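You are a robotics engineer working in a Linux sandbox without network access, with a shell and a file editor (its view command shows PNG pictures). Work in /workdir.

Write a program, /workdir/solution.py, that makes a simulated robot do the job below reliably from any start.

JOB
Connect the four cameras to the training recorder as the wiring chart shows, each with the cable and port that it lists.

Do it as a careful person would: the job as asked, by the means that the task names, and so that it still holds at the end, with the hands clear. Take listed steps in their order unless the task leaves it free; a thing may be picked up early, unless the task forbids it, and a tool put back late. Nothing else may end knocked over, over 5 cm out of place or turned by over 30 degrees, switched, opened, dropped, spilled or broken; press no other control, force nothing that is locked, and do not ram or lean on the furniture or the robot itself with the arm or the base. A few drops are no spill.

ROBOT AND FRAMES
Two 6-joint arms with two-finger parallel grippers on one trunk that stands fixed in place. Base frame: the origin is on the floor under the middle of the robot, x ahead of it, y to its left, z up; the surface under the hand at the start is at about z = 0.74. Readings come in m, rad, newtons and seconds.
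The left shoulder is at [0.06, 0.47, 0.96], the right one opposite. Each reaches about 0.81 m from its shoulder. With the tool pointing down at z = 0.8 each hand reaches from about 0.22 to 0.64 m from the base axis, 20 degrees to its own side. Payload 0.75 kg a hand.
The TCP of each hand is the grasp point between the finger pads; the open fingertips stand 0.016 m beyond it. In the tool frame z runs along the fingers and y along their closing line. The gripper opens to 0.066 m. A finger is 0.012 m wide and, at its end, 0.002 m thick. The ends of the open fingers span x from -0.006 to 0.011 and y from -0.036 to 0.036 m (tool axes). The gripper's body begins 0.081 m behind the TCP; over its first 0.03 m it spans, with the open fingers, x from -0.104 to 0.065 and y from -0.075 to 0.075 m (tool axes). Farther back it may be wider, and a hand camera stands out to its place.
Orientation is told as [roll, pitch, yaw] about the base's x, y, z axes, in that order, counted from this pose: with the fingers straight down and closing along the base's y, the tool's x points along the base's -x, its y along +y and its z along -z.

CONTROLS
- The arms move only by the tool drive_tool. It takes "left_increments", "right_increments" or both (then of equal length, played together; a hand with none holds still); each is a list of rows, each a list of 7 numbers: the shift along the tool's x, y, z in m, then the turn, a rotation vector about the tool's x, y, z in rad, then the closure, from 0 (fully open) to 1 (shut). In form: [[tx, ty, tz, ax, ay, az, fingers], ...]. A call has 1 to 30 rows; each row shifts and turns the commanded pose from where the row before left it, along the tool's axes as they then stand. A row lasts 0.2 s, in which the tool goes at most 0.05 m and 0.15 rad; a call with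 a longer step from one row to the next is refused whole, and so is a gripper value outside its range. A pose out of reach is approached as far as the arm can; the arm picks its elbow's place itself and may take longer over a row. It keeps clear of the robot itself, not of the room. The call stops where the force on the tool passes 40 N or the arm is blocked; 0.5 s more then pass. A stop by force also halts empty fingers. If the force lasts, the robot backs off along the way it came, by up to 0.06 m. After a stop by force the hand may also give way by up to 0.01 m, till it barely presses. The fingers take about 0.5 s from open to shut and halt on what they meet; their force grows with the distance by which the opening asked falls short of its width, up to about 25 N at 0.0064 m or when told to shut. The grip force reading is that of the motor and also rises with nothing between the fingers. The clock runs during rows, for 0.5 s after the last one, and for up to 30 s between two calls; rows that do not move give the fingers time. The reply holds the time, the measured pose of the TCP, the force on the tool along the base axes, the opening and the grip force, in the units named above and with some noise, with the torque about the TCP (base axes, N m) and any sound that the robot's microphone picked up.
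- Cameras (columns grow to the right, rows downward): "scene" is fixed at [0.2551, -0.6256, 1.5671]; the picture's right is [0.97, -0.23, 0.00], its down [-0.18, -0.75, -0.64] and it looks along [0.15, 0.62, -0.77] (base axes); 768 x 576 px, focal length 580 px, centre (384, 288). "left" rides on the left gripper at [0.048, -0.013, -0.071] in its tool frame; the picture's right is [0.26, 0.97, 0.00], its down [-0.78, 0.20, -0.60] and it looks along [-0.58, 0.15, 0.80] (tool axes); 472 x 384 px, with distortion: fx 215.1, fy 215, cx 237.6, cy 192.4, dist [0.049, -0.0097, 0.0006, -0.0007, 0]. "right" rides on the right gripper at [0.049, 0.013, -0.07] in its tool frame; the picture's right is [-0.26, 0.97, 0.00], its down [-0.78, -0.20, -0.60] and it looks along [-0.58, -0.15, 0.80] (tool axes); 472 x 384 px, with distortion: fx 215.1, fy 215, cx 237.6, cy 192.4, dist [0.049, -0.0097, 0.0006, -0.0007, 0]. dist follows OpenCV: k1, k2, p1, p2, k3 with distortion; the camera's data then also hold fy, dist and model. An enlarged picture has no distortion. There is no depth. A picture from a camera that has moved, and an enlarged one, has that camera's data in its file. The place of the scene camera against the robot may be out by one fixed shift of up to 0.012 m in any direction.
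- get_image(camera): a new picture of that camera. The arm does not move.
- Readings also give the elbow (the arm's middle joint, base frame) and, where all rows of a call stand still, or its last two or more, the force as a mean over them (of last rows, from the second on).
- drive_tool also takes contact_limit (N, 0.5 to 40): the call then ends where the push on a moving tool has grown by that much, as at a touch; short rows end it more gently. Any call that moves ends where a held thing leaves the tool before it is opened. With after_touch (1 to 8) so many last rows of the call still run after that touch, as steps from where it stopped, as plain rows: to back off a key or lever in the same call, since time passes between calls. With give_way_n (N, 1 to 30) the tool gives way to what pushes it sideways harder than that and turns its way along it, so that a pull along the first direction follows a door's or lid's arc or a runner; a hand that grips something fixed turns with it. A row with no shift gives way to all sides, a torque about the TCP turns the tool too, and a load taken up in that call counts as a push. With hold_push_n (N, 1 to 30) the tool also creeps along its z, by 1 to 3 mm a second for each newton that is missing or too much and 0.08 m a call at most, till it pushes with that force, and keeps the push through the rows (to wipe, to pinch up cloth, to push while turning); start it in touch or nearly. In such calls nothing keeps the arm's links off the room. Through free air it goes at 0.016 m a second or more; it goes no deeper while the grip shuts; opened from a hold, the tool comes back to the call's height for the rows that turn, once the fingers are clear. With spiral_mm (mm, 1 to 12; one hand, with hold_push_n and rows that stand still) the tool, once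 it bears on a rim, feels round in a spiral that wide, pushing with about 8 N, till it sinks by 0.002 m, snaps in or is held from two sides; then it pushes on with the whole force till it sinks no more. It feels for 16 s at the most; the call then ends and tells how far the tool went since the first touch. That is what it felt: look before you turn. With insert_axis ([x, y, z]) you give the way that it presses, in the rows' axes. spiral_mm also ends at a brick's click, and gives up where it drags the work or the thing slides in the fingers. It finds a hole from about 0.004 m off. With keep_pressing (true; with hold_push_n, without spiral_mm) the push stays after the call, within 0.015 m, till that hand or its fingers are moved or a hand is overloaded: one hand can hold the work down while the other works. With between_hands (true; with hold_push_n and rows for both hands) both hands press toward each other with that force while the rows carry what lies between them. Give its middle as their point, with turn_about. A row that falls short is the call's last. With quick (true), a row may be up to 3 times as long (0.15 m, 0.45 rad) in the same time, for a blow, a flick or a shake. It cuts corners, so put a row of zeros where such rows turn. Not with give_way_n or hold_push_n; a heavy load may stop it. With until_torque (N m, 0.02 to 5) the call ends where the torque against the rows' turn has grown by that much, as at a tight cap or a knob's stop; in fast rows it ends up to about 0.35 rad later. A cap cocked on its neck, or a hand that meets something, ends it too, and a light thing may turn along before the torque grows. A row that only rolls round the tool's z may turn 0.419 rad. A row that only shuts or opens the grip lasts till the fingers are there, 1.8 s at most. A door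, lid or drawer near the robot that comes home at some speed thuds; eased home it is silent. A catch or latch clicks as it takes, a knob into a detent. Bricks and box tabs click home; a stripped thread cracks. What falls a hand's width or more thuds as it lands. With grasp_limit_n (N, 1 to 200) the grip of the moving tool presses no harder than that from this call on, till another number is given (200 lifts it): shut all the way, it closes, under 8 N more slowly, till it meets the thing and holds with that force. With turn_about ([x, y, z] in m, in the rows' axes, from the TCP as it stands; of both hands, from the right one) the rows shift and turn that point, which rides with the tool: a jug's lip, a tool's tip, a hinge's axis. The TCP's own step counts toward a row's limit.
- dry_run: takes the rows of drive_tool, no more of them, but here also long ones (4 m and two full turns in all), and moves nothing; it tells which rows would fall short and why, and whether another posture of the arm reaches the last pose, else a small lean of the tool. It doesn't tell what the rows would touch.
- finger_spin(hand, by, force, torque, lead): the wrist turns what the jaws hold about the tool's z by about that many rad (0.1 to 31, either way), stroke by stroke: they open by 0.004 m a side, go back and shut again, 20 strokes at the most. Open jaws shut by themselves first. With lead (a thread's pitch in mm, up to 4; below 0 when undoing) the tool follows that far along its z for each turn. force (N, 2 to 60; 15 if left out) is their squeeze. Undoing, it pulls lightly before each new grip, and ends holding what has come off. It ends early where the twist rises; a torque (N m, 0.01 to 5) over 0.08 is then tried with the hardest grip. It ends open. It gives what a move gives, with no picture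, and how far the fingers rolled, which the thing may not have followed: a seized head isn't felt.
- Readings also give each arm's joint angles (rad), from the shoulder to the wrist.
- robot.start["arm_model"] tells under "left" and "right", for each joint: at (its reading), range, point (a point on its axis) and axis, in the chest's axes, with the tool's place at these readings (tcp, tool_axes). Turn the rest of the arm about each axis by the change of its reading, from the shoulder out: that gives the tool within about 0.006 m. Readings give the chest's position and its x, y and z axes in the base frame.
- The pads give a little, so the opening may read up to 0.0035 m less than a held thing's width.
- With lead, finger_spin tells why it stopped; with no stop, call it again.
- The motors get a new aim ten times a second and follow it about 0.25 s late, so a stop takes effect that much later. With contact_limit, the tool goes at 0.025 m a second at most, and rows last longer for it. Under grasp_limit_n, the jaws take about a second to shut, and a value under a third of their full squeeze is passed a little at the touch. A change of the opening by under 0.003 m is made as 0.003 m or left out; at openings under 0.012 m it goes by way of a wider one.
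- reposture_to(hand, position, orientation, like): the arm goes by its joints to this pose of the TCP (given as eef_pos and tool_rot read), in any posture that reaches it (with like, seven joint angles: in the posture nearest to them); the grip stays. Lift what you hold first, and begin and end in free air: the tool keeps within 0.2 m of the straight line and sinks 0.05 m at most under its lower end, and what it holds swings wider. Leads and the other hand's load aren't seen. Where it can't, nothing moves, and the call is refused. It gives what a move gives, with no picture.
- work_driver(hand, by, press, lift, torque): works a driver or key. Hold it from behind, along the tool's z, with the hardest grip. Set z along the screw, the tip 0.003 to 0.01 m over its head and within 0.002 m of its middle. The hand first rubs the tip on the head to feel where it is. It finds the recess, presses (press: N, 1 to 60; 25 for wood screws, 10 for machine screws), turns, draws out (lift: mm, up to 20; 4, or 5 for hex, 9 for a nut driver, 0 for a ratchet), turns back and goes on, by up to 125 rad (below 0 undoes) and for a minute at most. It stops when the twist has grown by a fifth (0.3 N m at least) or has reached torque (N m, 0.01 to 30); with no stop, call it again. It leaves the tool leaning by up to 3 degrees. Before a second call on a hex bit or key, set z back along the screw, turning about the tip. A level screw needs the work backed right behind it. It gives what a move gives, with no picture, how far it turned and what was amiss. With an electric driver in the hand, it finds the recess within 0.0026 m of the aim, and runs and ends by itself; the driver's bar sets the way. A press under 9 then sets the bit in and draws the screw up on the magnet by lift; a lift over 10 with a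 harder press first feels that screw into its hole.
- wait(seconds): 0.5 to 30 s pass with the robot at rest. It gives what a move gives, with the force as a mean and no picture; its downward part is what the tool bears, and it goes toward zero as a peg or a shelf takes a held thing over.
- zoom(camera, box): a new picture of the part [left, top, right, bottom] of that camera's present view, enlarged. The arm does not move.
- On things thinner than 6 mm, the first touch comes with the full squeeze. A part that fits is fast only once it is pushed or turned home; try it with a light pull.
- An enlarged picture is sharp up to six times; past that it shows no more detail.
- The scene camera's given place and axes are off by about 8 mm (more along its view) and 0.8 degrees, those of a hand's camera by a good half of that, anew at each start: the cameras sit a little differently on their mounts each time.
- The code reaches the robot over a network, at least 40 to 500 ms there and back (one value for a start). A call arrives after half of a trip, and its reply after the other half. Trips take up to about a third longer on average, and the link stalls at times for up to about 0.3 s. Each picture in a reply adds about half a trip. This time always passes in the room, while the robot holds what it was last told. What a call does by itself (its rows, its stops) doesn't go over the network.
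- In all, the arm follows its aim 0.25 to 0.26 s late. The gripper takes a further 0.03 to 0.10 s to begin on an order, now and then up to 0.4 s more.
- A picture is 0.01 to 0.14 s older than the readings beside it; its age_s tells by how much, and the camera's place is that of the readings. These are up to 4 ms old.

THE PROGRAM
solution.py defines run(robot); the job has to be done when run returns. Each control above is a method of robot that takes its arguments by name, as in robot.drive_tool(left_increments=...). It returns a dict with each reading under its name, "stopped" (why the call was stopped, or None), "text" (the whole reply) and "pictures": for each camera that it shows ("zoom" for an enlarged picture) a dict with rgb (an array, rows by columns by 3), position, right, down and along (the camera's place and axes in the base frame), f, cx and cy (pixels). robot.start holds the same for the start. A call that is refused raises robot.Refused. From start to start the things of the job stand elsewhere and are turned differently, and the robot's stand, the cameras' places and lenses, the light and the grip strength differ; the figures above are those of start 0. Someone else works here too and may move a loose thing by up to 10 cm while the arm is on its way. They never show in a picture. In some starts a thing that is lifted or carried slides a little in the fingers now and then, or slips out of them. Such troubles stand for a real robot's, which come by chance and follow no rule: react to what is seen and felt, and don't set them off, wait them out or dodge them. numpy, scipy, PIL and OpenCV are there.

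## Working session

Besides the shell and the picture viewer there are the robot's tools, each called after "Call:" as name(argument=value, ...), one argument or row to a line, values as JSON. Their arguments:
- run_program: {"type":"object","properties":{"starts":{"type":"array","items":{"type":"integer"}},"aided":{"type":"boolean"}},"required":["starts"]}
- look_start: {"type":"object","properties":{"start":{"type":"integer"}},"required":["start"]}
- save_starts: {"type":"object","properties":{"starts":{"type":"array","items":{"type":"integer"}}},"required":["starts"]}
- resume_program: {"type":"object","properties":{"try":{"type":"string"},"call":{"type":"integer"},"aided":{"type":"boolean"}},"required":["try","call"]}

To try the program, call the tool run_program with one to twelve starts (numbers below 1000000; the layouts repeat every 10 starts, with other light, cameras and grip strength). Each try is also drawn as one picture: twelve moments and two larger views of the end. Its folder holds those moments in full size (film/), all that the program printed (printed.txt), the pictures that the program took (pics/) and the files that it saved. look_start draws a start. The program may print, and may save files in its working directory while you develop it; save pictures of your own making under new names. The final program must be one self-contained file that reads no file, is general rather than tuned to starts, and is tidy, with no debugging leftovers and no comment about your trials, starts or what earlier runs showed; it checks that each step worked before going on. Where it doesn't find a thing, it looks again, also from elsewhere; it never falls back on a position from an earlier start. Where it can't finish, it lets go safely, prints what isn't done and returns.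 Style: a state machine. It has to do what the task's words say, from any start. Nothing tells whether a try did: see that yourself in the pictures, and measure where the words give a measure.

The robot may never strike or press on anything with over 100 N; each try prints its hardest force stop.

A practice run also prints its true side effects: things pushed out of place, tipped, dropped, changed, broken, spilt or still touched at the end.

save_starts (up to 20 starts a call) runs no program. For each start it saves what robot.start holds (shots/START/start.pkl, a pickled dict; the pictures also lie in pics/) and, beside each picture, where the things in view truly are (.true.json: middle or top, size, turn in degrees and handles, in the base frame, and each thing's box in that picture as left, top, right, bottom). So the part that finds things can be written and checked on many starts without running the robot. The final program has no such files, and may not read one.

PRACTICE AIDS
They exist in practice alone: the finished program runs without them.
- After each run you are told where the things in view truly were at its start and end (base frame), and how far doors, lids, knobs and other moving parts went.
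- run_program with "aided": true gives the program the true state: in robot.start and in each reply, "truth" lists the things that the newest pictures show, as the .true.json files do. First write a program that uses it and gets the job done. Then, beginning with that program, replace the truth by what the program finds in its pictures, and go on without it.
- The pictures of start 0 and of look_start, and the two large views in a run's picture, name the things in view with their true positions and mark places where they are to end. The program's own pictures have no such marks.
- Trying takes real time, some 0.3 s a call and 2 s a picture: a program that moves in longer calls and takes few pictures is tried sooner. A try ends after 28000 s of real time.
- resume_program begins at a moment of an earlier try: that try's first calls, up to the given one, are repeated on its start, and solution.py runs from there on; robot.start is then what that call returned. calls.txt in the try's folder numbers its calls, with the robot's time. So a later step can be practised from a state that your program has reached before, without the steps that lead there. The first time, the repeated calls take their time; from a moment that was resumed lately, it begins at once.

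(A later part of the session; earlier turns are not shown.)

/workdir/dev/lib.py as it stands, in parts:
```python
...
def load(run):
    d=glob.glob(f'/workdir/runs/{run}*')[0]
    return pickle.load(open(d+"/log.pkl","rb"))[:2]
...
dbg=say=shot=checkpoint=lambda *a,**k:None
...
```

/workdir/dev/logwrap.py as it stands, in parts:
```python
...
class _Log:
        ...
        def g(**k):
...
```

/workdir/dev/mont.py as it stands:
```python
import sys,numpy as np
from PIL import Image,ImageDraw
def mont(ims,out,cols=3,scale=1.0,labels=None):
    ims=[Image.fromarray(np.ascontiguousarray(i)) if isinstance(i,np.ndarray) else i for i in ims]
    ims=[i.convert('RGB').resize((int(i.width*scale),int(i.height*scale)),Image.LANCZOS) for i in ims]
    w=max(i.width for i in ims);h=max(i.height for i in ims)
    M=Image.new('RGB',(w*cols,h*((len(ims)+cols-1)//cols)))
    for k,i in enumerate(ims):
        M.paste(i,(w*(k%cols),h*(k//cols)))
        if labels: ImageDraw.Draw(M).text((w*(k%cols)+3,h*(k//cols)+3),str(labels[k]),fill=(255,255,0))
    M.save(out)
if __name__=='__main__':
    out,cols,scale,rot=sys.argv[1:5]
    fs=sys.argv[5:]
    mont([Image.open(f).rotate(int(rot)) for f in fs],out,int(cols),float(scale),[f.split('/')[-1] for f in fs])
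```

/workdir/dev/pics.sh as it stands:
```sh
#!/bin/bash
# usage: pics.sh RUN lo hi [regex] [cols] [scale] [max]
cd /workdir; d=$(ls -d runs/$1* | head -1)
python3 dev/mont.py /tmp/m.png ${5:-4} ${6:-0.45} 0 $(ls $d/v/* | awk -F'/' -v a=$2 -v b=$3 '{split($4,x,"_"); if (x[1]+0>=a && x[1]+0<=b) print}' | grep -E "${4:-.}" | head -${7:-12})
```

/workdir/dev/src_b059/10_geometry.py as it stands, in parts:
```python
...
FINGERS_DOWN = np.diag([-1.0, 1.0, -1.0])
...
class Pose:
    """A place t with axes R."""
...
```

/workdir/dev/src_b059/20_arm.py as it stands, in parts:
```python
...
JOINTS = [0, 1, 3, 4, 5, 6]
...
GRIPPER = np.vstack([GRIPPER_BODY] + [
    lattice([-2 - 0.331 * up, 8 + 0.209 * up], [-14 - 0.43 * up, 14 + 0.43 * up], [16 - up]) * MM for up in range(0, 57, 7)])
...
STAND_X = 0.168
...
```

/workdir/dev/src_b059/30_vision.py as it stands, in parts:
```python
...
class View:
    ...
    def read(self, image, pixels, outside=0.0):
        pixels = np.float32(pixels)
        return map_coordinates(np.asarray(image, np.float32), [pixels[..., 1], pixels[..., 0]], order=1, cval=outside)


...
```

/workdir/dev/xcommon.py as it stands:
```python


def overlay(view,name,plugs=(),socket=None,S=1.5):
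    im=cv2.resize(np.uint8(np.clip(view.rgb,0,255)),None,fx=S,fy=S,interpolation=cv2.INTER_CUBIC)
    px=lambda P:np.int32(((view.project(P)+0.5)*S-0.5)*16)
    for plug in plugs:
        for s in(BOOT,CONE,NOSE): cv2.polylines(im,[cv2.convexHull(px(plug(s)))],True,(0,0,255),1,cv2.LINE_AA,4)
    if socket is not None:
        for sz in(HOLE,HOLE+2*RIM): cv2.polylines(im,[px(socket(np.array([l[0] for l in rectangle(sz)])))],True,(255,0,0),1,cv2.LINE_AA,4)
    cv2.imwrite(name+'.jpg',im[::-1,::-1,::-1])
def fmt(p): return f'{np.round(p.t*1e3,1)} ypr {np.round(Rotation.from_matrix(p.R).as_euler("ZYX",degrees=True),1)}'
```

```bash
cd /workdir; cat src/20_arm.py; grep -n "stopped" runs/060_start203/dbg.txt | cut -c1-200
```

```text
# ---------------------------------------------------------------- arms

FULL_OPENING, FULL_SQUEEZE = 0.066, 200
JOINTS = [0, 1, 3, 4, 5, 6]
UPPER_ARM, UPPER_ARM_LEAN, FOREARM, WRIST_TO_TCP = 0.3059, 0.196, 0.3, 0.1997
LONGEST_REACH = 0.597
JOINT_STIFFNESS = np.array([172, 200, 270, 50, 100, 42])


class Chain:
    """Kinematics of one arm."""

    def __init__(self, model, chest):
        self.zero = np.array(model['at'])[JOINTS]
        self.limits = np.array(model['range'])[JOINTS]
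        self.points = chest(np.array(model['point'])[JOINTS])
        self.axes = unit(np.array(model['axis'])[JOINTS] @ chest.R.T)
        self.tool = chest @ Pose(model['tcp'], orthonormal(np.array(model['tool_axes']).T))
        self.shoulder = self.points[1]

    def forward(self, q):
        """The tool's pose and its Jacobian."""
        R, t, axes, points = np.eye(3), np.zeros(3), [], []
        for axis, point, angle in zip(self.axes, self.points, q - self.zero):
            axes.append(R @ axis)
            points.append(R @ point + t)
            joint = turn(axis * angle)
            t, R = t + R @ (point - joint @ point), R @ joint
        tool = Pose(t, R) @ self.tool
        return tool, np.vstack([np.cross(axes, tool.t - np.array(points)).T, np.transpose(axes)])

    def solve(self, pose, q):
        """The joint angles near q that give the pose, or None."""
        for _ in range(30):
            tool, J = self.forward(q)
            error = np.r_[pose.t - tool.t, turn_vector(pose.R @ tool.R.T)]
            if np.abs(error).max() < 1e-5:
                return q
            step = np.linalg.solve(J.T @ J + 1e-6 * np.eye(6), J.T @ error)
            q = q + step * min(1.0, 0.4 / np.abs(step).max())
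        return None

    def elbow_up(self, pose, spare):
        """The joint angles for the pose, or None if it is out of easy reach or needs the wrist nearly straight."""
        x, y, z = pose(-Z * WRIST_TO_TCP) - self.shoulder
        length, azimuth, slope = np.linalg.norm([x, y, z]), np.arctan2(y, x), np.arctan2(np.hypot(x, y), z)
        if length > LONGEST_REACH - spare or np.hypot(x, y) < 0.12:
            return None
        upper = slope - np.arccos((UPPER_ARM ** 2 + length ** 2 - FOREARM ** 2) / (2 * UPPER_ARM * length))
        fore = slope + np.arccos((FOREARM ** 2 + length ** 2 - UPPER_ARM ** 2) / (2 * FOREARM * length))
        R, way = (turn(Z * azimuth) @ turn(Y * fore)).T @ pose.R, np.sign(self.axes[0, 2])
        q = np.array([way * azimuth, upper - UPPER_ARM_LEAN, fore - upper + UPPER_ARM_LEAN,
                      way * np.arctan2(R[1, 2], R[0, 2]), np.arccos(np.clip(R[2, 2], -1, 1)),
                      way * np.arctan2(R[2, 1], -R[2, 0])])
        return q if q[4] > 0.08 and abs(q[3]) < 1.6 + 0.8 * q[4] else None

    def track(self, q, poses):
        """The joint angles from q on through the poses, or None."""
        path = [q]
        for pose in poses:
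            path.append(self.solve(pose, path[-1]))
            if path[-1] is None:
                return None

    def swing(self, start, goal):
        """The tool's poses while all joints turn evenly from start to goal."""
        poses = [self.forward(q)[0] for q in np.linspace(start, goal, 7)]
        length, angle = 6 * np.max([a.distance(b) for a, b in zip(poses, poses[1:])], 0)
        count = int(max(length / 0.04, angle / 0.13, np.abs(goal - start).max() / 0.15)) + 1
        return [self.forward(q)[0] for q in np.linspace(start, goal, count + 1)[1:]]


class Arm:
    """One arm with its gripper. Its joints are soft and stick within a band around their aim,
    so a fine move leads each joint by the edge of that band, and by more where it has to push.
    The joints really stand at their readings plus bias; the aim is told in terms of the readings."""

    def __init__(self, robot, side, readings):
        self.robot, self.side, self.readings = robot, side, readings
        self.sign = 1 if side == 'left' else -1
        chest = Pose(readings['chest position'], np.array(readings['chest axes']).T)
        self.chain = Chain(readings['arm_model'][side], chest)
        self.aim, self.bias = self.read_pose, np.zeros(6)
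        self.closure = float(np.clip(1 - self.width / FULL_OPENING, 0, 1))
        self.upper_edge = np.array([3, 5, 7, 3, 0, 2]) * 1e-3
        self.shoulder_play = 0.074
        self.strain, self.heard = np.zeros(6), ''

    @property
    def read_pose(self):
        R = Rotation.from_euler('xyz', self.readings[self.side + '_tool_rot']).as_matrix()
        return Pose(self.readings[self.side + '_eef_pos'], R @ FINGERS_DOWN)

    def angles_for(self, read_pose):
        """The joints' readings that go with a pose near the present one."""
        rough = np.array(self.readings[self.side + '_joint angles'])[JOINTS]
        fine = self.chain.solve(read_pose, rough)
        return rough if fine is None else fine

    @property
    def joints(self):
        return self.angles_for(self.read_pose) + self.bias

    @property
    def pose(self):
        return self.chain.forward(self.joints)[0]

    @property
    def width(self):
        return self.readings[self.side + '_width']

    @property
    def lead(self):
        """How far each joint's aim is ahead of the joint."""
        return self.angles_for(self.aim) - self.angles_for(self.read_pose)

    def posture(self, pose, spare=0.0):
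        """The joint angles for the pose, or None if it leaves too little to spare of the reach or a joint's range."""
        q = self.chain.elbow_up(pose, spare)
        room = -1 if q is None else ((q - self.bias - self.chain.limits.T) * [[1], [-1]]).min()
        return q if room > 0.06 + 10 * spare else None

    def lever(self, q):
        return max(0.25, abs(self.chain.forward(q)[1][2, 1]))

    def band(self, q):
        """The width of each joint's band; the shoulder's grows with the arm's weight on it."""
        return np.array([0.005, self.shoulder_play * self.lever(q), 0.011, 0.004, 0.005, 0.004])

    def aim_for(self, q):
        return self.chain.forward(q - self.bias + self.strain)[0]

    def drive(self, aims, rest=0, **options):
        """Pass through the aims, then rest for some rows; True if nothing stopped the arm."""
        aims = [pose for a, b in zip([self.aim] + aims, aims) for pose in a.line_to(b, 0.045, 0.14)]
        aims += (aims[-1:] or [self.aim]) * rest
        for first in range(0, len(aims), 30):
            rows = []
            for aim in aims[first:first + 30]:
                step = np.round(self.aim.step_to(aim), 4)
                rows.append([*map(float, step), self.closure])
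                self.aim = self.aim.nudged(step)
            reply = self.robot.drive_tool(**{self.side + '_increments': rows}, **options)
            self.readings.update(reply)
            self.heard += reply.get('heard') or ''
            fell_short = any(words in reply['text'] for words in ('out of reach', 'now the measured'))
            if reply['stopped'] or fell_short or self.aim.distance(self.read_pose)[0] > 0.06:
                self.aim, self.strain = self.read_pose, np.zeros(6)
                return False
        return True

    def open_to(self, width, rest=3):
        self.closure = round(float(np.clip(1 - width / FULL_OPENING, 0, 1)), 3)
        self.drive([], rest)

    def pinch(self, force=FULL_SQUEEZE):
        self.closure = 1.0
        self.drive([], 5, grasp_limit_n=force)

    def relax(self):
        """Stop pushing: aim each joint at the middle of its band."""
        q, self.strain = self.joints, np.zeros(6)
        self.drive([self.aim_for(q + self.upper_edge - self.band(q) / 2)], 1)

    def follow(self, poses, force=np.zeros(3), at=np.zeros(3), rest=1):
        """Pass through the poses, pushing with a force at a point of the tool.
        Gives the joints' planned path, or None if the arm was stopped."""
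        path, aims = self.chain.track(self.joints, poses), []
        if path is None:
            return None
        lead = np.clip(self.lead - self.strain, self.upper_edge - self.band(path[0]), self.upper_edge)
        tool, J = self.chain.forward(path[0])
        self.strain = J.T @ np.r_[force, np.cross(tool.R @ at, force)] / JOINT_STIFFNESS
        for step, q in zip(np.diff(path, axis=0), path[1:]):
            before, lead = lead, np.where(np.abs(step) > 2e-4, self.upper_edge - (step < 0) * self.band(q), lead)
            if not aims and np.abs(lead - before).max() > 0.02:
                aims.append(self.aim_for(path[0] + lead))
            aims.append(self.aim_for(q + lead))
        return path if self.drive(aims, rest) else None

    def move(self, poses):
        """Follow the poses through free air, and learn from where the joints come to rest."""
        path = self.follow(poses)
        if path is not None:
            self.learn_band(path)
        return path is not None

    def glide(self, goal, stride=0.012):
        return self.move(self.pose.line_to(goal, stride, 0.08))

    def learn_band(self, path):
        """A joint that has surely moved one way at last rests at that edge of its band."""
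        q, lead, steps = self.joints, self.lead, np.diff(path, axis=0)
        way, band = np.sign(steps[-1]), self.band(q)
        onward = np.cumprod(steps[::-1] * way > -2e-4, axis=0)
        run = (steps[::-1] * way * onward).sum(0)
        sure = (run > 0.004 + band / 3) | (onward[-1] > 0) & (run > 1e-3) & ((q - path[0]) * way > 2e-3)
        edge = np.where(sure, lead + (way < 0) * band, np.clip(self.upper_edge, lead, lead + band))
        if sure[1] and way[1] < 0:
            self.shoulder_play = np.clip(self.shoulder_play - 0.6 * (edge - self.upper_edge)[1] / self.lever(q), 0.03, 0.13)
            edge[1] = self.upper_edge[1]
        self.upper_edge = np.clip(self.upper_edge + 0.75 * (edge - self.upper_edge), -0.05, 0.05)

    def place(self, goal, tolerance=1.2 * MM, tries=3):
        """Bring the tool's reading close to the goal; False if something stops it."""
        for _ in range(tries):
            if not self.glide(goal):
                return False
            length, angle = self.pose.distance(goal)
            if length < tolerance and angle < tolerance * 20:
                break
        return True


# ---------------------------------------------------------------- keeping clear

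def lattice(xs, ys, zs):
    return np.stack(np.meshgrid(xs, ys, zs), -1).reshape(-1, 3)


GRIPPER_BODY = np.vstack([
    lattice([-30, 30], np.linspace(-75, 75, 7), [-75, -110]),
    lattice([-95], [-28, 0, 28], [-105]), lattice([-105], [-28, 0, 28], [-130]), lattice([-62], [-20, 20], [-90]),
    lattice([65], [-25, 0, 25], [-68, -92]), lattice([-42, 42], [-42, 0, 42], [-150, -200, -240])]) * MM
GRIPPER = np.vstack([GRIPPER_BODY] + [
    lattice([-2 - 0.331 * up, 8 + 0.209 * up], [-14 - 0.43 * up, 14 + 0.43 * up], [16 - up]) * MM for up in range(0, 57, 7)])
LADEN_GRIPPER = np.vstack([GRIPPER, [-0.02, 0, 0.024]])
STAND_X = 0.168
STAND_FOOT = np.array([0.165, 0, 0.76])
STAND = (Pose(), [-1, -1, 0], [STAND_X, 1, 0.89])


def clearance(boxes, points):
    """How far the points stay out of the boxes, each given by a pose and two corners."""
    gaps = []
    for pose, low, high in boxes:
        local = (points - pose.t) @ pose.R
        gaps.append(np.maximum(low - local, local - high).max(1).min())
    return min(gaps)
318:[333]    [stopped] stopped in row 7 (left hand): the force on the tool passed its limit at 40 N (the readings are from after the stop); the commanded pose is now the mea
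336:[358]    [stopped] stopped in row 13 (left hand): the held thing left the tool; the commanded pose is now the measured one
405:[445]    [stopped] stopped in row 4 (left hand): the force on the tool passed its limit at 40 N (the readings are from after the stop); the commanded pose is now the mea
416:[465]    [stopped] stopped in row 4 (left hand): the held thing left the tool; the commanded pose is now the measured one
626:[760]    [stopped] stopped in row 1 (right hand): the force on the tool passed its limit at 110 N (the readings are from after the stop); the commanded pose is now the m
629:[762]    [stopped] stopped in row 2 (right hand): the force on the tool passed its limit at 53 N (the readings are from after the stop); the commanded pose is now the me
632:[764]    [stopped] stopped in row 8 (right hand): the force on the tool passed its limit at 40 N (the readings are from after the stop); the commanded pose is now the me
636:[767]    [stopped] stopped in row 4 (right hand): the force on the tool passed its limit at 40 N (the readings are from after the stop); the commanded pose is now the me
637:[768]    [stopped] stopped in row 4 (right hand): the force on the tool passed its limit at 40 N (the readings are from after the stop); the commanded pose is now the me
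638:[769]    [stopped] stopped in row 4 (right hand): the force on the tool passed its limit at 40 N (the readings are from after the stop); the commanded pose is now the me
640:[770]    [stopped] stopped in row 4 (right hand): the force on the tool passed its limit at 40 N (the readings are from after the stop); the commanded pose is now the me
641:[771]    [stopped] stopped in row 3 (right hand): the force on the tool passed its limit at 40 N (the readings are from after the stop); the commanded pose is now the me
697:[848]    [stopped] stopped in row 5 (right hand): the force on the tool passed its limit at 40 N (the readings are from after the stop); the commanded pose is now the me
```

```bash
cd /workdir; awk -F']' '{n=substr($1,2)+0; if(n>=748 && n<=775) print}' runs/060_start203/dbg.txt | cut -c1-260; cat > /tmp/t.py <<'E'
exec(open('/workdir/dev/lib.py').read())
np.set_printoptions(precision=3,suppress=True)
start,log=load('060_start203')
for i in range(750,773):
    e=log[i-1]
    if e[0]=='drive_tool':
        k=[k for k in e[2] if 'incr' in k][0]; r=np.array(e[2][k]); o=e[3]; s=k.split('_')[0]
        print(i,s,len(r),'cl',r[-1,6],'len',round(np.linalg.norm(r[:,:3],axis=1).sum(),3),'max',round(np.linalg.norm(r[:,:3],axis=1).max(),3),np.array(o[s+'_eef_pos']),np.array(o[s+'_tool_rot']),o[s+'_ft_force'],o[s+'_width'],{a:b for a,b in e[2].items() if 'incr' not in a},(o['stopped'] or '')[:30])
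E
python3 /tmp/t.py; dev/pics.sh 060_start203 740 775 . 4 0.45 12
```

```text
[749] survey left 0 0.55 []
[749] hidden [('orange', 0.2, -0.16), ('orange', 0.35, -0.09), ('orange', 0.39, -0.08)]
[749] -- tug t 1216 cpu 97
[750] ## tug the orange cable's camera right 3 (8, -25, -12) [ 0.388 -0.084] [420.6 -46.1 745.5] ypr [-164.    0.    0.] 31.9
[760]    [stopped] stopped in row 1 (right hand): the force on the tool passed its limit at 110 N (the readings are from after the stop); the commanded pose is now the m
[760]    [text] heard: pop
[760] tug width 0.0087 6.3 [ 8.4  5.3  7.4 -9.  13.9  3.2]
[762]    [stopped] stopped in row 2 (right hand): the force on the tool passed its limit at 53 N (the readings are from after the stop); the commanded pose is now the me
[763] -- lay_down t 1237 cpu 97
[763] ## lay down  [ 270.  -240.   745.5] ypr [-105.    0.    0.] mend 0
[764]    [stopped] stopped in row 8 (right hand): the force on the tool passed its limit at 40 N (the readings are from after the stop); the commanded pose is now the me
[764] -- let_go t 1240 cpu 98
[764] ## let go
[766] -- survey t 1243 cpu 98
[767]    [stopped] stopped in row 4 (right hand): the force on the tool passed its limit at 40 N (the readings are from after the stop); the commanded pose is now the me
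[768]    [stopped] stopped in row 4 (right hand): the force on the tool passed its limit at 40 N (the readings are from after the stop); the commanded pose is now the me
[769]    [stopped] stopped in row 4 (right hand): the force on the tool passed its limit at 40 N (the readings are from after the stop); the commanded pose is now the me
[769]    [text] heard: pop
[770]    [stopped] stopped in row 4 (right hand): the force on the tool passed its limit at 40 N (the readings are from after the stop); the commanded pose is now the me
[771]    [stopped] stopped in row 3 (right hand): the force on the tool passed its limit at 40 N (the readings are from after the stop); the commanded pose is now the me
[774] survey right 0 -0.55 []
750 left 6 cl 0.0 len 0.139 max 0.028 [0.263 0.396 1.082] [-0.051  0.023  0.042] [8.8, -1.6, 7.5] 0.0661 {} 
751 right 25 cl 0.0 len 0.512 max 0.023 [ 0.425 -0.044  0.814] [-0.197 -0.159  3.007] [-10.9, -11.4, 2.5] 0.0661 {} 
753 right 2 cl 0.697 len 0.035 max 0.035 [ 0.423 -0.033  0.78 ] [-0.206 -0.152  3.005] [-4.4, -4.0, 2.5] 0.0509 {} 
755 right 2 cl 0.697 len 0.014 max 0.014 [ 0.422 -0.03   0.779] [-0.215 -0.155  3.011] [-0.8, 2.9, 7.9] 0.041 {} 
756 right 2 cl 0.697 len 0.009 max 0.009 [ 0.421 -0.031  0.778] [-0.216 -0.159  3.012] [4.5, 11.8, 10.8] 0.0414 {} 
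757 right 3 cl 0.697 len 0.018 max 0.01 [ 0.421 -0.032  0.77 ] [-0.218 -0.155  3.014] [-7.7, 1.5, 16.8] 0.0388 {} 
758 right 3 cl 0.697 len 0.009 max 0.007 [ 0.421 -0.031  0.768] [-0.213 -0.159  3.018] [-19.2, -7.7, 20.8] 0.0388 {} 
759 right 1 cl 0.697 len 0.02 max 0.02 [ 0.421 -0.032  0.765] [-0.213 -0.155  3.016] [-7.5, 6.6, 27.1] 0.0391 {} 
760 right 5 cl 1.0 len 0.0 max 0.0 [ 0.418 -0.033  0.769] [-0.208 -0.173  3.005] [-4.0, -3.3, 10.3] 0.0087 {'grasp_limit_n': 200} stopped in row 1 (right hand):
761 right 3 cl 1.0 len 0.047 max 0.039 [ 0.417 -0.031  0.768] [-0.206 -0.159  3.021] [-23.1, -4.4, 23.9] 0.0053 {} 
762 right 5 cl 1.0 len 0.0 max 0.0 [ 0.416 -0.034  0.766] [-0.188 -0.162  3.02 ] [-6.3, -2.5, 10.8] 0.0141 {'grasp_limit_n': 3} stopped in row 2 (right hand):
763 right 2 cl 1.0 len 0.041 max 0.041 [ 0.415 -0.032  0.768] [-0.201 -0.16   3.028] [-13.2, 10.2, 12.2] 0.0171 {} 
764 right 30 cl 1.0 len 0.174 max 0.022 [ 0.417 -0.052  0.787] [-0.082 -0.22   2.498] [-6.0, -4.3, -4.3] 0.022 {} stopped in row 8 (right hand):
765 right 3 cl 1.0 len 0.046 max 0.036 [ 0.417 -0.057  0.788] [-0.054 -0.211  2.492] [-2.7, 21.1, -10.3] 0.0258 {} 
766 right 3 cl 1.0 len 0.025 max 0.015 [ 0.415 -0.064  0.791] [-0.012 -0.218  2.489] [3.4, 29.9, -21.8] 0.0376 {} 
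767 right 21 cl 0.0 len 0.323 max 0.017 [ 0.401 -0.069  0.798] [ 0.103 -0.187  2.19 ] [1.0, 2.4, -4.5] 0.0661 {} stopped in row 4 (right hand):
768 right 20 cl 0.0 len 0.292 max 0.033 [ 0.399 -0.074  0.802] [ 0.119 -0.178  2.028] [-12.4, -11.8, -0.1] 0.0657 {} stopped in row 4 (right hand):
769 right 19 cl 0.0 len 0.378 max 0.034 [ 0.393 -0.069  0.8  ] [ 0.108 -0.175  1.974] [-0.9, 2.7, -8.2] 0.0661 {} stopped in row 4 (right hand):
770 right 18 cl 0.0 len 0.295 max 0.033 [ 0.394 -0.066  0.801] [ 0.128 -0.168  1.861] [4.0, 8.2, -6.6] 0.0661 {} stopped in row 4 (right hand):
771 right 17 cl 0.0 len 0.45 max 0.036 [ 0.393 -0.078  0.808] [ 0.147 -0.148  1.806] [-9.8, -9.4, 2.2] 0.0657 {} stopped in row 3 (right hand):
772 right 17 cl 0.0 len 0.427 max 0.033 [ 0.188 -0.25   1.06 ] [ 0.005  0.04  -0.098] [6.1, 7.6, 2.8] 0.0661 {} 
```

View /tmp/m.png

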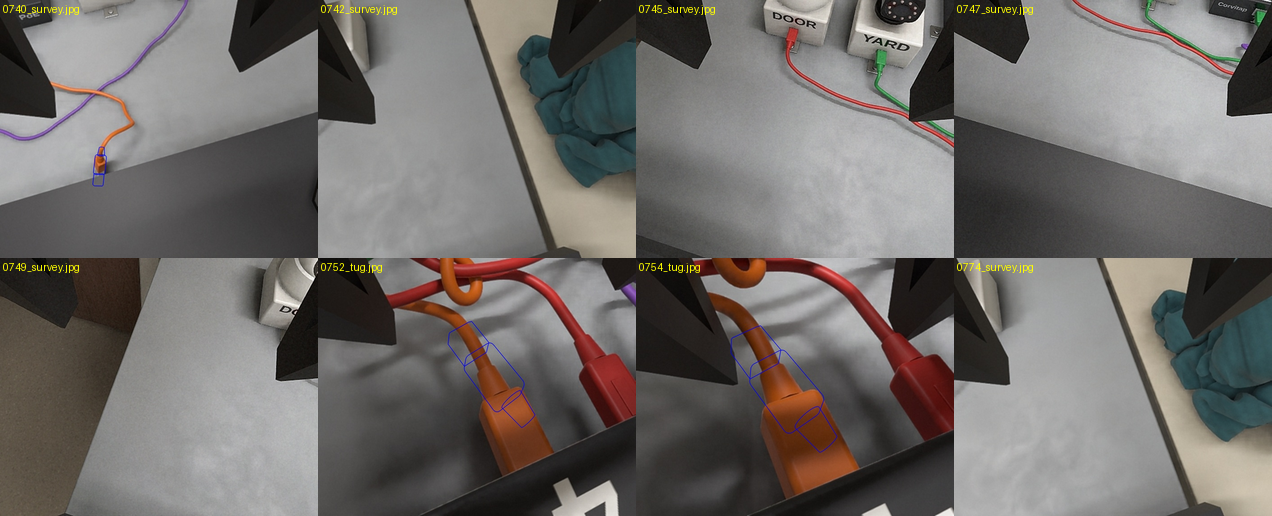

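```bash
cd /workdir; python3 dev/story.py 060_start203 60 480 3 480; cp /tmp/m.png /tmp/a.png;  python3 dev/story.py 060_start209 60 690 3 480; cp /tmp/m.png /tmp/b.png
```

```text
(no output)
```

View /tmp/a.png

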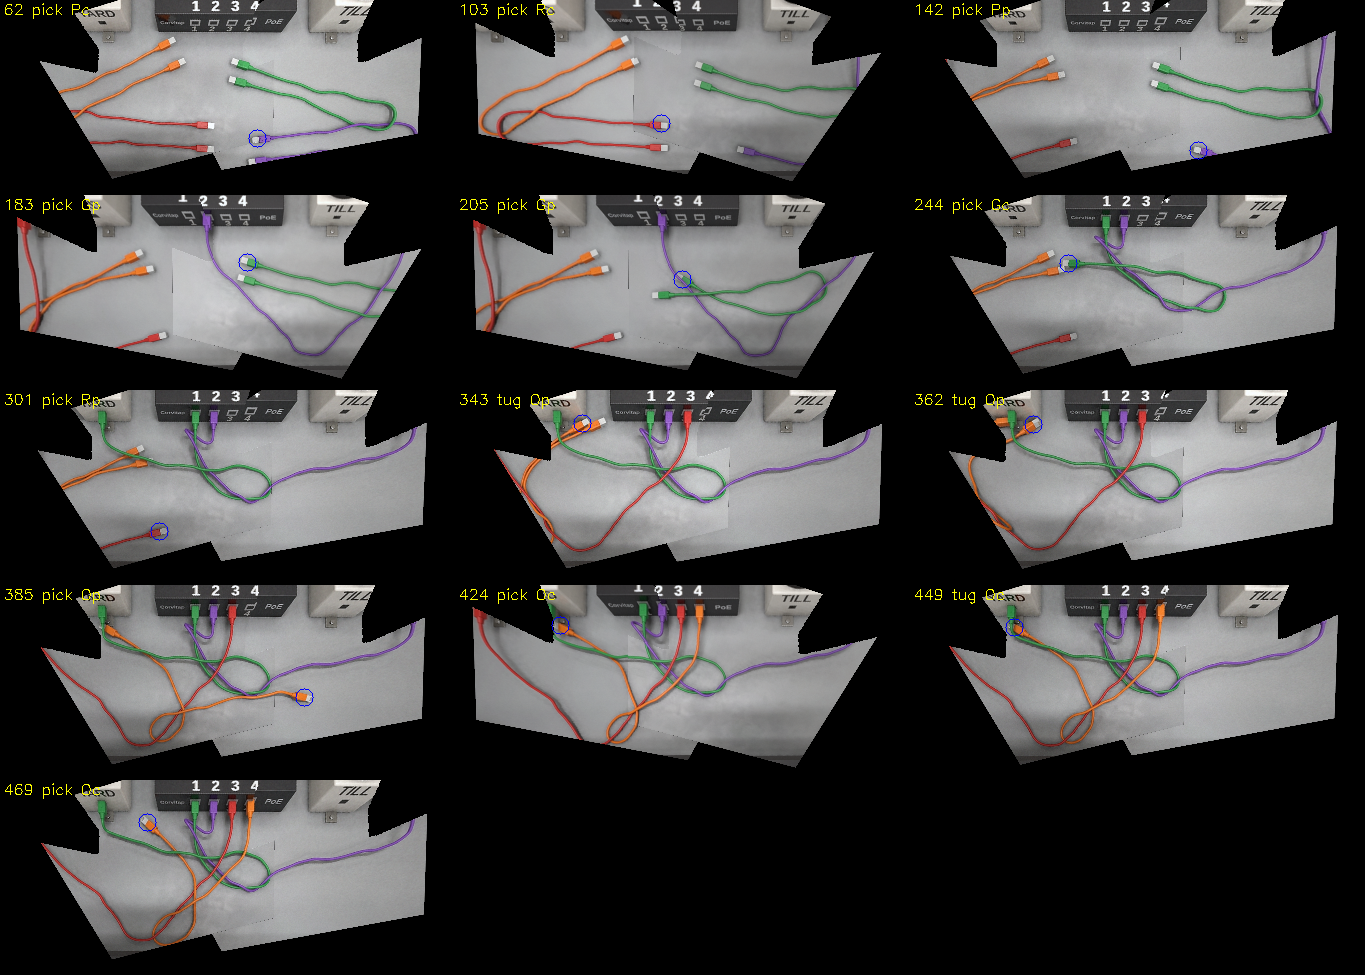

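View /tmp/b.png

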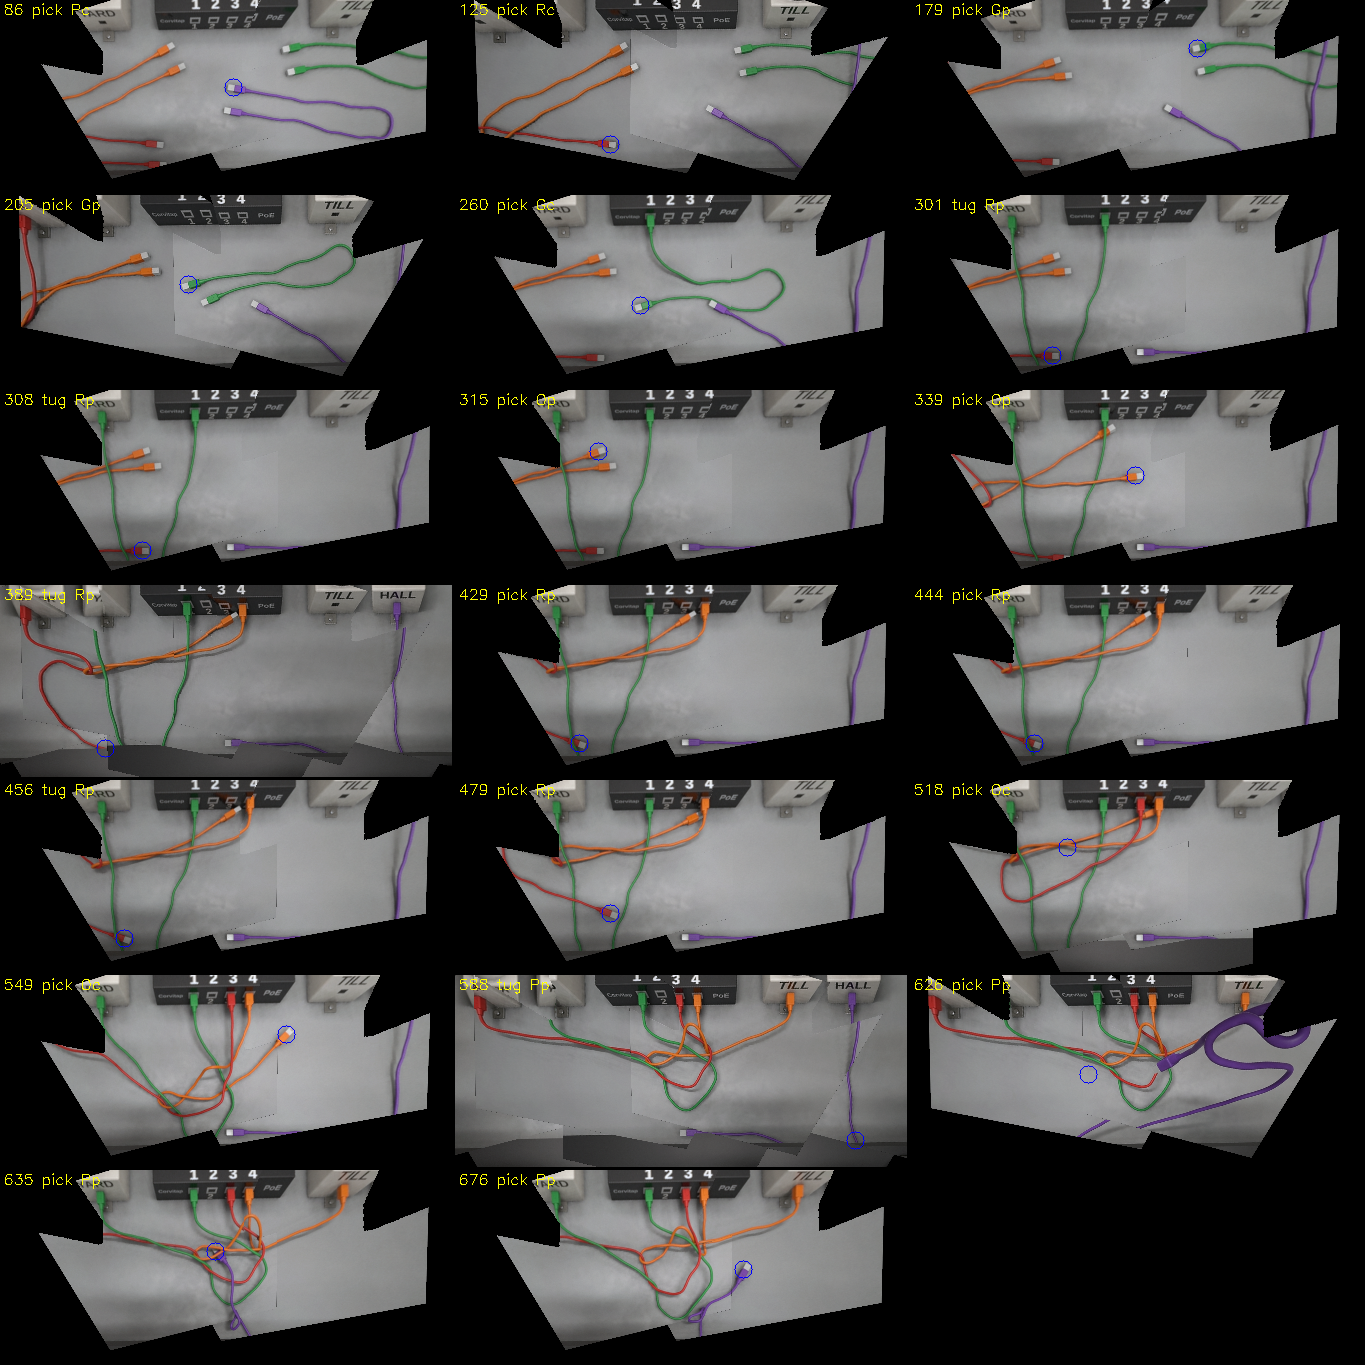

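```bash
cd /workdir; cat > /tmp/t.py <<'E'
exec(open('/workdir/dev/lib.py').read())
np.set_printoptions(precision=3,suppress=True,linewidth=200)
import re
rows=[];ok=[]
for d in sorted(glob.glob('/workdir/runs/0[56]*')):
    if not os.path.exists(d+'/log.pkl'): continue
    L=open(d+'/dbg.txt').read()
    if '-- calibrate' not in L: continue
    start,log,_=pickle.load(open(d+'/log.pkl','rb'))
    sh={int(m[1]):m[2] for m in re.finditer(r'\[(\d+)\]\s+\[text\] (.*(?:short|reach).*)',L)}
    for i,e in enumerate(log,1):
        if e[0]!='drive_tool': continue
        s=[k for k in e[2] if 'incr' in k][0].split('_')[0]; o=e[3]
        p=Pose(o[s+'_eef_pos'],Rotation.from_euler('xyz',o[s+'_tool_rot']).as_matrix()@FINGERS_DOWN)
        G=p(GRIPPER); g=np.maximum(G[:,0]-STAND_X,G[:,2]-0.89); k=g.argmin()
        r=(d[-12:],i,s[0],p.t,p.R[:,2],p.R[:,1],round(g[k]*1e3,1),np.round(GRIPPER[k]*1e3),np.round(G[k,2],3),o[s+'_width'],np.array(o[s+'_joint angles'])[JOINTS])
        if i in sh: rows.append(r+(sh[i],))
        elif g[k]<0.012: ok.append(r)
pickle.dump((rows,ok),open('/tmp/short.pkl','wb'))
for r in rows: print(*r[:10])
print({r[-1][:190] for r in rows[:3]}); print(len(ok))
for r in sorted(ok,key=lambda r:r[6])[:14]: print(*r[:10])
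E
python3 /tmp/t.py | cut -c1-420
```

```text
050_start142 377 r [ 0.216 -0.139  0.82 ] [-0.534 -0.17  -0.828] [ 0.82   0.134 -0.557] 26.7 [  8. -14.  16.] 0.814 0.066
050_start142 384 r [ 0.214 -0.102  0.828] [-0.505 -0.125 -0.854] [ 0.792  0.326 -0.516] 24.3 [  8. -14.  16.] 0.822 0.066
050_start142 391 r [ 0.212 -0.089  0.83 ] [-0.532  0.087 -0.842] [ 0.846  0.002 -0.534] 23.9 [ -2. -14.  16.] 0.824 0.066
050_start143 844 l [0.5   0.567 0.855] [-0.728  0.134 -0.672] [ 0.567 -0.434 -0.7  ] 311.3 [ -2. -14.  16.] 0.854 0.0656
050_start144 331 l [0.351 0.006 0.774] [ 0.146  0.369 -0.918] [-0.95   0.312 -0.026] 87.4 [  30.   75. -110.] 0.861 0.0256
050_start147 418 l [0.254 0.193 0.763] [-0.034 -0.516 -0.856] [ 0.999  0.008 -0.045] 12.3 [ 30. -75. -75.] 0.815 0.0246
050_start147 419 l [0.253 0.194 0.763] [-0.036 -0.513 -0.857] [ 0.999  0.01  -0.048] 11.7 [ 30. -75. -75.] 0.815 0.025
050_start147 421 l [0.256 0.193 0.764] [-0.031 -0.516 -0.856] [ 0.999  0.023 -0.05 ] 14.0 [ 30. -75. -75.] 0.817 0.0147
050_start147 423 l [0.256 0.193 0.764] [-0.031 -0.516 -0.856] [ 0.999  0.023 -0.05 ] 14.0 [ 30. -75. -75.] 0.817 0.0144
050_start147 426 l [0.253 0.194 0.762] [-0.037 -0.512 -0.858] [ 0.999  0.005 -0.046] 12.2 [ 30. -75. -75.] 0.815 0.024
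050_start147 427 l [0.253 0.194 0.762] [-0.037 -0.512 -0.858] [ 0.999  0.005 -0.046] 12.3 [ 30. -75. -75.] 0.815 0.024
050_start149 901 r [ 0.397 -0.165  0.909] [ 0.69   0.157 -0.706] [0.636 0.333 0.696] 90.6 [  42.  -42. -150.] 0.981 0.0656
050_start153 463 l [0.255 0.033 0.777] [-0.031 -0.68  -0.732] [ 0.999  0.006 -0.048] 13.5 [ 30. -75. -75.] 0.815 0.0285
050_start153 464 l [0.255 0.033 0.777] [-0.032 -0.681 -0.732] [ 0.999  0.007 -0.05 ] 13.4 [ 30. -75. -75.] 0.815 0.0285
050_start153 465 l [0.255 0.033 0.777] [-0.032 -0.681 -0.732] [ 0.999  0.007 -0.05 ] 13.4 [ 30. -75. -75.] 0.815 0.0285
050_start153 467 l [0.255 0.034 0.776] [-0.034 -0.678 -0.735] [ 0.999  0.007 -0.053] 13.3 [ 30. -75. -75.] 0.815 0.0195
050_start153 468 l [0.255 0.034 0.776] [-0.034 -0.678 -0.735] [ 0.999  0.007 -0.053] 13.3 [ 30. -75. -75.] 0.815 0.0195
050_start153 472 l [0.255 0.033 0.776] [-0.034 -0.679 -0.733] [ 0.999  0.008 -0.054] 13.4 [ 30. -75. -75.] 0.815 0.024
050_start153 487 l [0.255 0.033 0.776] [-0.034 -0.679 -0.734] [ 0.999 -0.002 -0.045] 13.7 [ 30. -75. -75.] 0.815 0.0288
050_start153 488 l [0.255 0.033 0.776] [-0.032 -0.679 -0.734] [ 0.999 -0.    -0.043] 13.6 [ 30. -75. -75.] 0.814 0.0288
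050_start153 490 l [0.255 0.033 0.776] [-0.033 -0.678 -0.734] [ 0.999  0.001 -0.046] 13.5 [ 30. -75. -75.] 0.815 0.0198
051_start143 394 r [ 0.21  -0.083  0.829] [-0.582 -0.113 -0.805] [-0.771 -0.237  0.591] 21.0 [-2. 14. 16.] 0.825 0.066
055_start169 974 l [0.401 0.507 0.926] [ 0.259 -0.583 -0.77 ] [ 0.746 -0.386  0.543] 130.3 [ -30.  -75. -110.] 0.98 0.0659
055_start169 1028 l [0.445 0.527 0.994] [ 0.005 -0.681 -0.733] [ 0.586 -0.591  0.554] 202.9 [ -95.  -28. -105.] 1.093 0.0659
055_start173 441 r [ 0.213 -0.072  0.828] [-0.591  0.009 -0.807] [-0.804 -0.088  0.588] 24.0 [-2. 14. 16.] 0.824 0.0661
055_start179 819 r [ 0.212 -0.07   0.789] [-0.613  0.279 -0.739] [-0.607 -0.765  0.215] 25.0 [-2. 14. 16.] 0.781 0.0401
059_start181 1348 l [0.219 0.206 0.819] [-0.484 -0.165 -0.859] [ 0.83   0.225 -0.511] 29.2 [  8. -14.  16.] 0.812 0.066
059_start181 1355 l [0.219 0.227 0.813] [-0.482 -0.143 -0.864] [ 0.827  0.25  -0.503] 25.6 [ 30. -75. -75.] 0.916 0.066
059_start181 1407 l [0.213 0.189 0.777] [-0.552 -0.284 -0.784] [ 0.658 -0.725 -0.201] 21.7 [-30. -75. -75.] 0.869 0.0534
059_start181 1437 l [0.213 0.188 0.777] [-0.548 -0.294 -0.783] [ 0.664 -0.722 -0.193] 21.3 [-30. -75. -75.] 0.868 0.0514
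059_start181 1467 l [0.213 0.188 0.777] [-0.555 -0.289 -0.78 ] [ 0.659 -0.725 -0.2  ] 21.7 [-30. -75. -75.] 0.868 0.048
059_start183 468 r [ 0.211 -0.132  0.819] [-0.509 -0.155 -0.847] [-0.55   0.815  0.181] 21.2 [ 30.  75. -75.] 0.911 0.0658
059_start183 475 r [ 0.212 -0.112  0.825] [-0.475 -0.13  -0.87 ] [-0.553  0.814  0.18 ] 22.9 [ 8. 14. 16.] 0.817 0.0658
059_start183 489 r [ 0.206 -0.131  0.806] [-0.546 -0.071 -0.835] [-0.383  0.907  0.173] 17.1 [ 65.  25. -68.] 0.902 0.0199
059_start183 519 r [ 0.208 -0.131  0.816] [-0.527 -0.098 -0.844] [-0.443  0.879  0.175] 19.7 [ 8. 14. 16.] 0.809 0.0661
059_start183 547 r [ 0.212 -0.141  0.829] [-0.656 -0.235 -0.717] [-0.738  0.395  0.546] 21.8 [ 8. 14. 16.] 0.829 0.0658
059_start183 575 r [ 0.208 -0.128  0.818] [-0.525 -0.095 -0.846] [-0.443  0.879  0.177] 19.8 [ 8. 14. 16.] 0.811 0.0661
059_start183 576 r [ 0.209 -0.126  0.818] [-0.524 -0.091 -0.847] [-0.443  0.878  0.18 ] 20.2 [ 8. 14. 16.] 0.81 0.0661
059_start183 577 r [ 0.209 -0.126  0.818] [-0.524 -0.091 -0.847] [-0.443  0.878  0.18 ] 20.3 [ 8. 14. 16.] 0.811 0.0661
059_start183 578 r [ 0.209 -0.125  0.818] [-0.524 -0.091 -0.847] [-0.443  0.878  0.18 ] 20.3 [ 8. 14. 16.] 0.811 0.0661
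059_start183 579 r [ 0.209 -0.125  0.818] [-0.522 -0.091 -0.848] [-0.444  0.878  0.18 ] 20.3 [ 8. 14. 16.] 0.811 0.0661
059_start183 580 r [ 0.209 -0.125  0.818] [-0.522 -0.092 -0.848] [-0.446  0.877  0.18 ] 20.3 [ 8. 14. 16.] 0.811 0.0661
059_start193 413 r [ 0.213 -0.092  0.83 ] [-0.549  0.219 -0.806] [-0.785  0.194  0.588] 23.3 [ 8. 14. 16.] 0.825 0.0659
059_start193 422 r [ 0.208 -0.059  0.829] [-0.575  0.224 -0.787] [-0.778  0.148  0.611] 18.0 [ 8. 14. 16.] 0.825 0.0659
060_start200 416 r [ 0.214 -0.053  0.775] [-0.513  0.382 -0.769] [-0.747 -0.641  0.179] 16.2 [-30.  75. -75.] 0.865 0.0468
060_start200 430 r [ 0.212 -0.052  0.775] [-0.515  0.385 -0.766] [-0.744 -0.644  0.177] 14.1 [-30.  75. -75.] 0.864 0.0501
060_start206 453 l [0.206 0.073 0.781] [-0.608  0.198 -0.769] [-0.529 -0.823  0.206] 20.1 [-2. 14. 16.] 0.773 0.0334
060_start206 468 l [0.206 0.073 0.775] [-0.619  0.212 -0.756] [-0.523 -0.83   0.196] 19.8 [-2. 14. 16.] 0.767 0.0334
060_start209 306 l [0.219 0.216 0.818] [-0.508 -0.092 -0.856] [ 0.857  0.045 -0.513] 29.4 [ 30. -75. -75.] 0.919 0.0657
060_start209 313 l [0.218 0.218 0.816] [-0.499 -0.083 -0.863] [ 0.861  0.069 -0.504] 27.8 [ 30. -75. -75.] 0.918 0.0657
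060_start209 442 l [0.217 0.239 0.781] [-0.555 -0.341 -0.759] [ 0.752 -0.596 -0.282] 23.5 [-30. -75. -75.] 0.877 0.0528
060_start209 454 l [0.216 0.239 0.777] [-0.557 -0.342 -0.757] [ 0.749 -0.601 -0.279] 23.2 [-30. -75. -75.] 0.873 0.0513
060_start219 269 l [0.219 0.23  0.814] [-0.526 -0.072 -0.847] [ 0.849  0.019 -0.529] 25.5 [ 30. -75. -75.] 0.915 0.0661
060_start219 284 l [0.207 0.254 0.834] [-0.525 -0.003 -0.851] [ 0.849  0.072 -0.524] 18.3 [  8. -14.  16.] 0.828 0.0661
060_start219 299 l [0.217 0.275 0.831] [-0.522 -0.057 -0.851] [ 0.844  0.106 -0.525] 28.3 [  8. -14.  16.] 0.824 0.0661
{"right hand out of reach, approached as far as the arm can: row 17 (row 17: the arm would meet the robot's body; short by 0.01 m and 0.105 rad)", "right hand out of reach, approached as far as the arm can: row 14 (row 14: the arm would meet the robot's body; short by 0.01 m and 0.035 rad)", "right hand out of reach, approached as far as the arm can: row 15 (row 15: the arm would meet the robot's body; short by 0.01 
255
055_start168 505 l [0.267 0.072 0.801] [ 0.353 -0.018 -0.936] [0.299 0.949 0.095] 1.7 [ 65. -25. -92.] 0.862 0.0243
055_start179 781 r [ 0.219 -0.066  0.762] [-0.348  0.386 -0.854] [-0.928 -0.016  0.371] 4.0 [ 30.  75. -75.] 0.843 0.0224
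050_start143 765 r [ 0.248 -0.017  0.809] [-0.062  0.101 -0.993] [-0.931 -0.365  0.021] 4.5 [-30.  75. -75.] 0.889 0.0658
055_start179 782 r [ 0.221 -0.068  0.774] [-0.335  0.384 -0.86 ] [-0.933 -0.01   0.36 ] 4.7 [ 30.  75. -75.] 0.855 0.0236
059_start182 601 r [ 0.269 -0.095  0.78 ] [ 0.156  0.274 -0.949] [-0.851  0.524  0.011] 4.9 [  30.   75. -110.] 0.876 0.0238
060_start206 367 r [ 0.258 -0.119  0.758] [ 0.039 -0.103 -0.994] [0.942 0.334 0.002] 4.9 [  30.  -75. -110.] 0.864 0.0042
051_start149 777 l [0.24  0.254 0.776] [-0.014  0.017 -1.   ] [0.11  0.994 0.015] 5.5 [ 65. -25. -68.] 0.844 0.0236
059_start182 599 r [ 0.27  -0.095  0.762] [ 0.164  0.281 -0.946] [-0.847  0.531  0.011] 5.5 [  30.   75. -110.] 0.857 0.0178
059_start182 600 r [ 0.27  -0.095  0.762] [ 0.166  0.279 -0.946] [-0.847  0.532  0.009] 5.5 [  30.   75. -110.] 0.857 0.0238
055_start179 780 r [ 0.222 -0.067  0.761] [-0.342  0.386 -0.857] [-0.931 -0.015  0.365] 5.6 [ 30.  75. -75.] 0.842 0.0116
051_start149 794 l [0.248 0.163 0.76 ] [-0.17   0.154 -0.973] [-0.58  -0.814 -0.027] 6.1 [ -95.   28. -105.] 0.884 0.024
055_start168 463 r [ 0.286 -0.032  0.758] [ 0.026  0.012 -1.   ] [ 0.251 -0.968 -0.005] 6.1 [-105.  -28. -130.] 0.886 0.0239
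051_start149 793 l [0.248 0.163 0.76 ] [-0.17   0.154 -0.973] [-0.58  -0.814 -0.027] 6.2 [ -95.   28. -105.] 0.884 0.0179
055_start168 461 r [ 0.285 -0.028  0.758] [ 0.019  0.017 -1.   ] [ 0.249 -0.968 -0.012] 6.2 [-105.  -28. -130.] 0.886 0.0036
```

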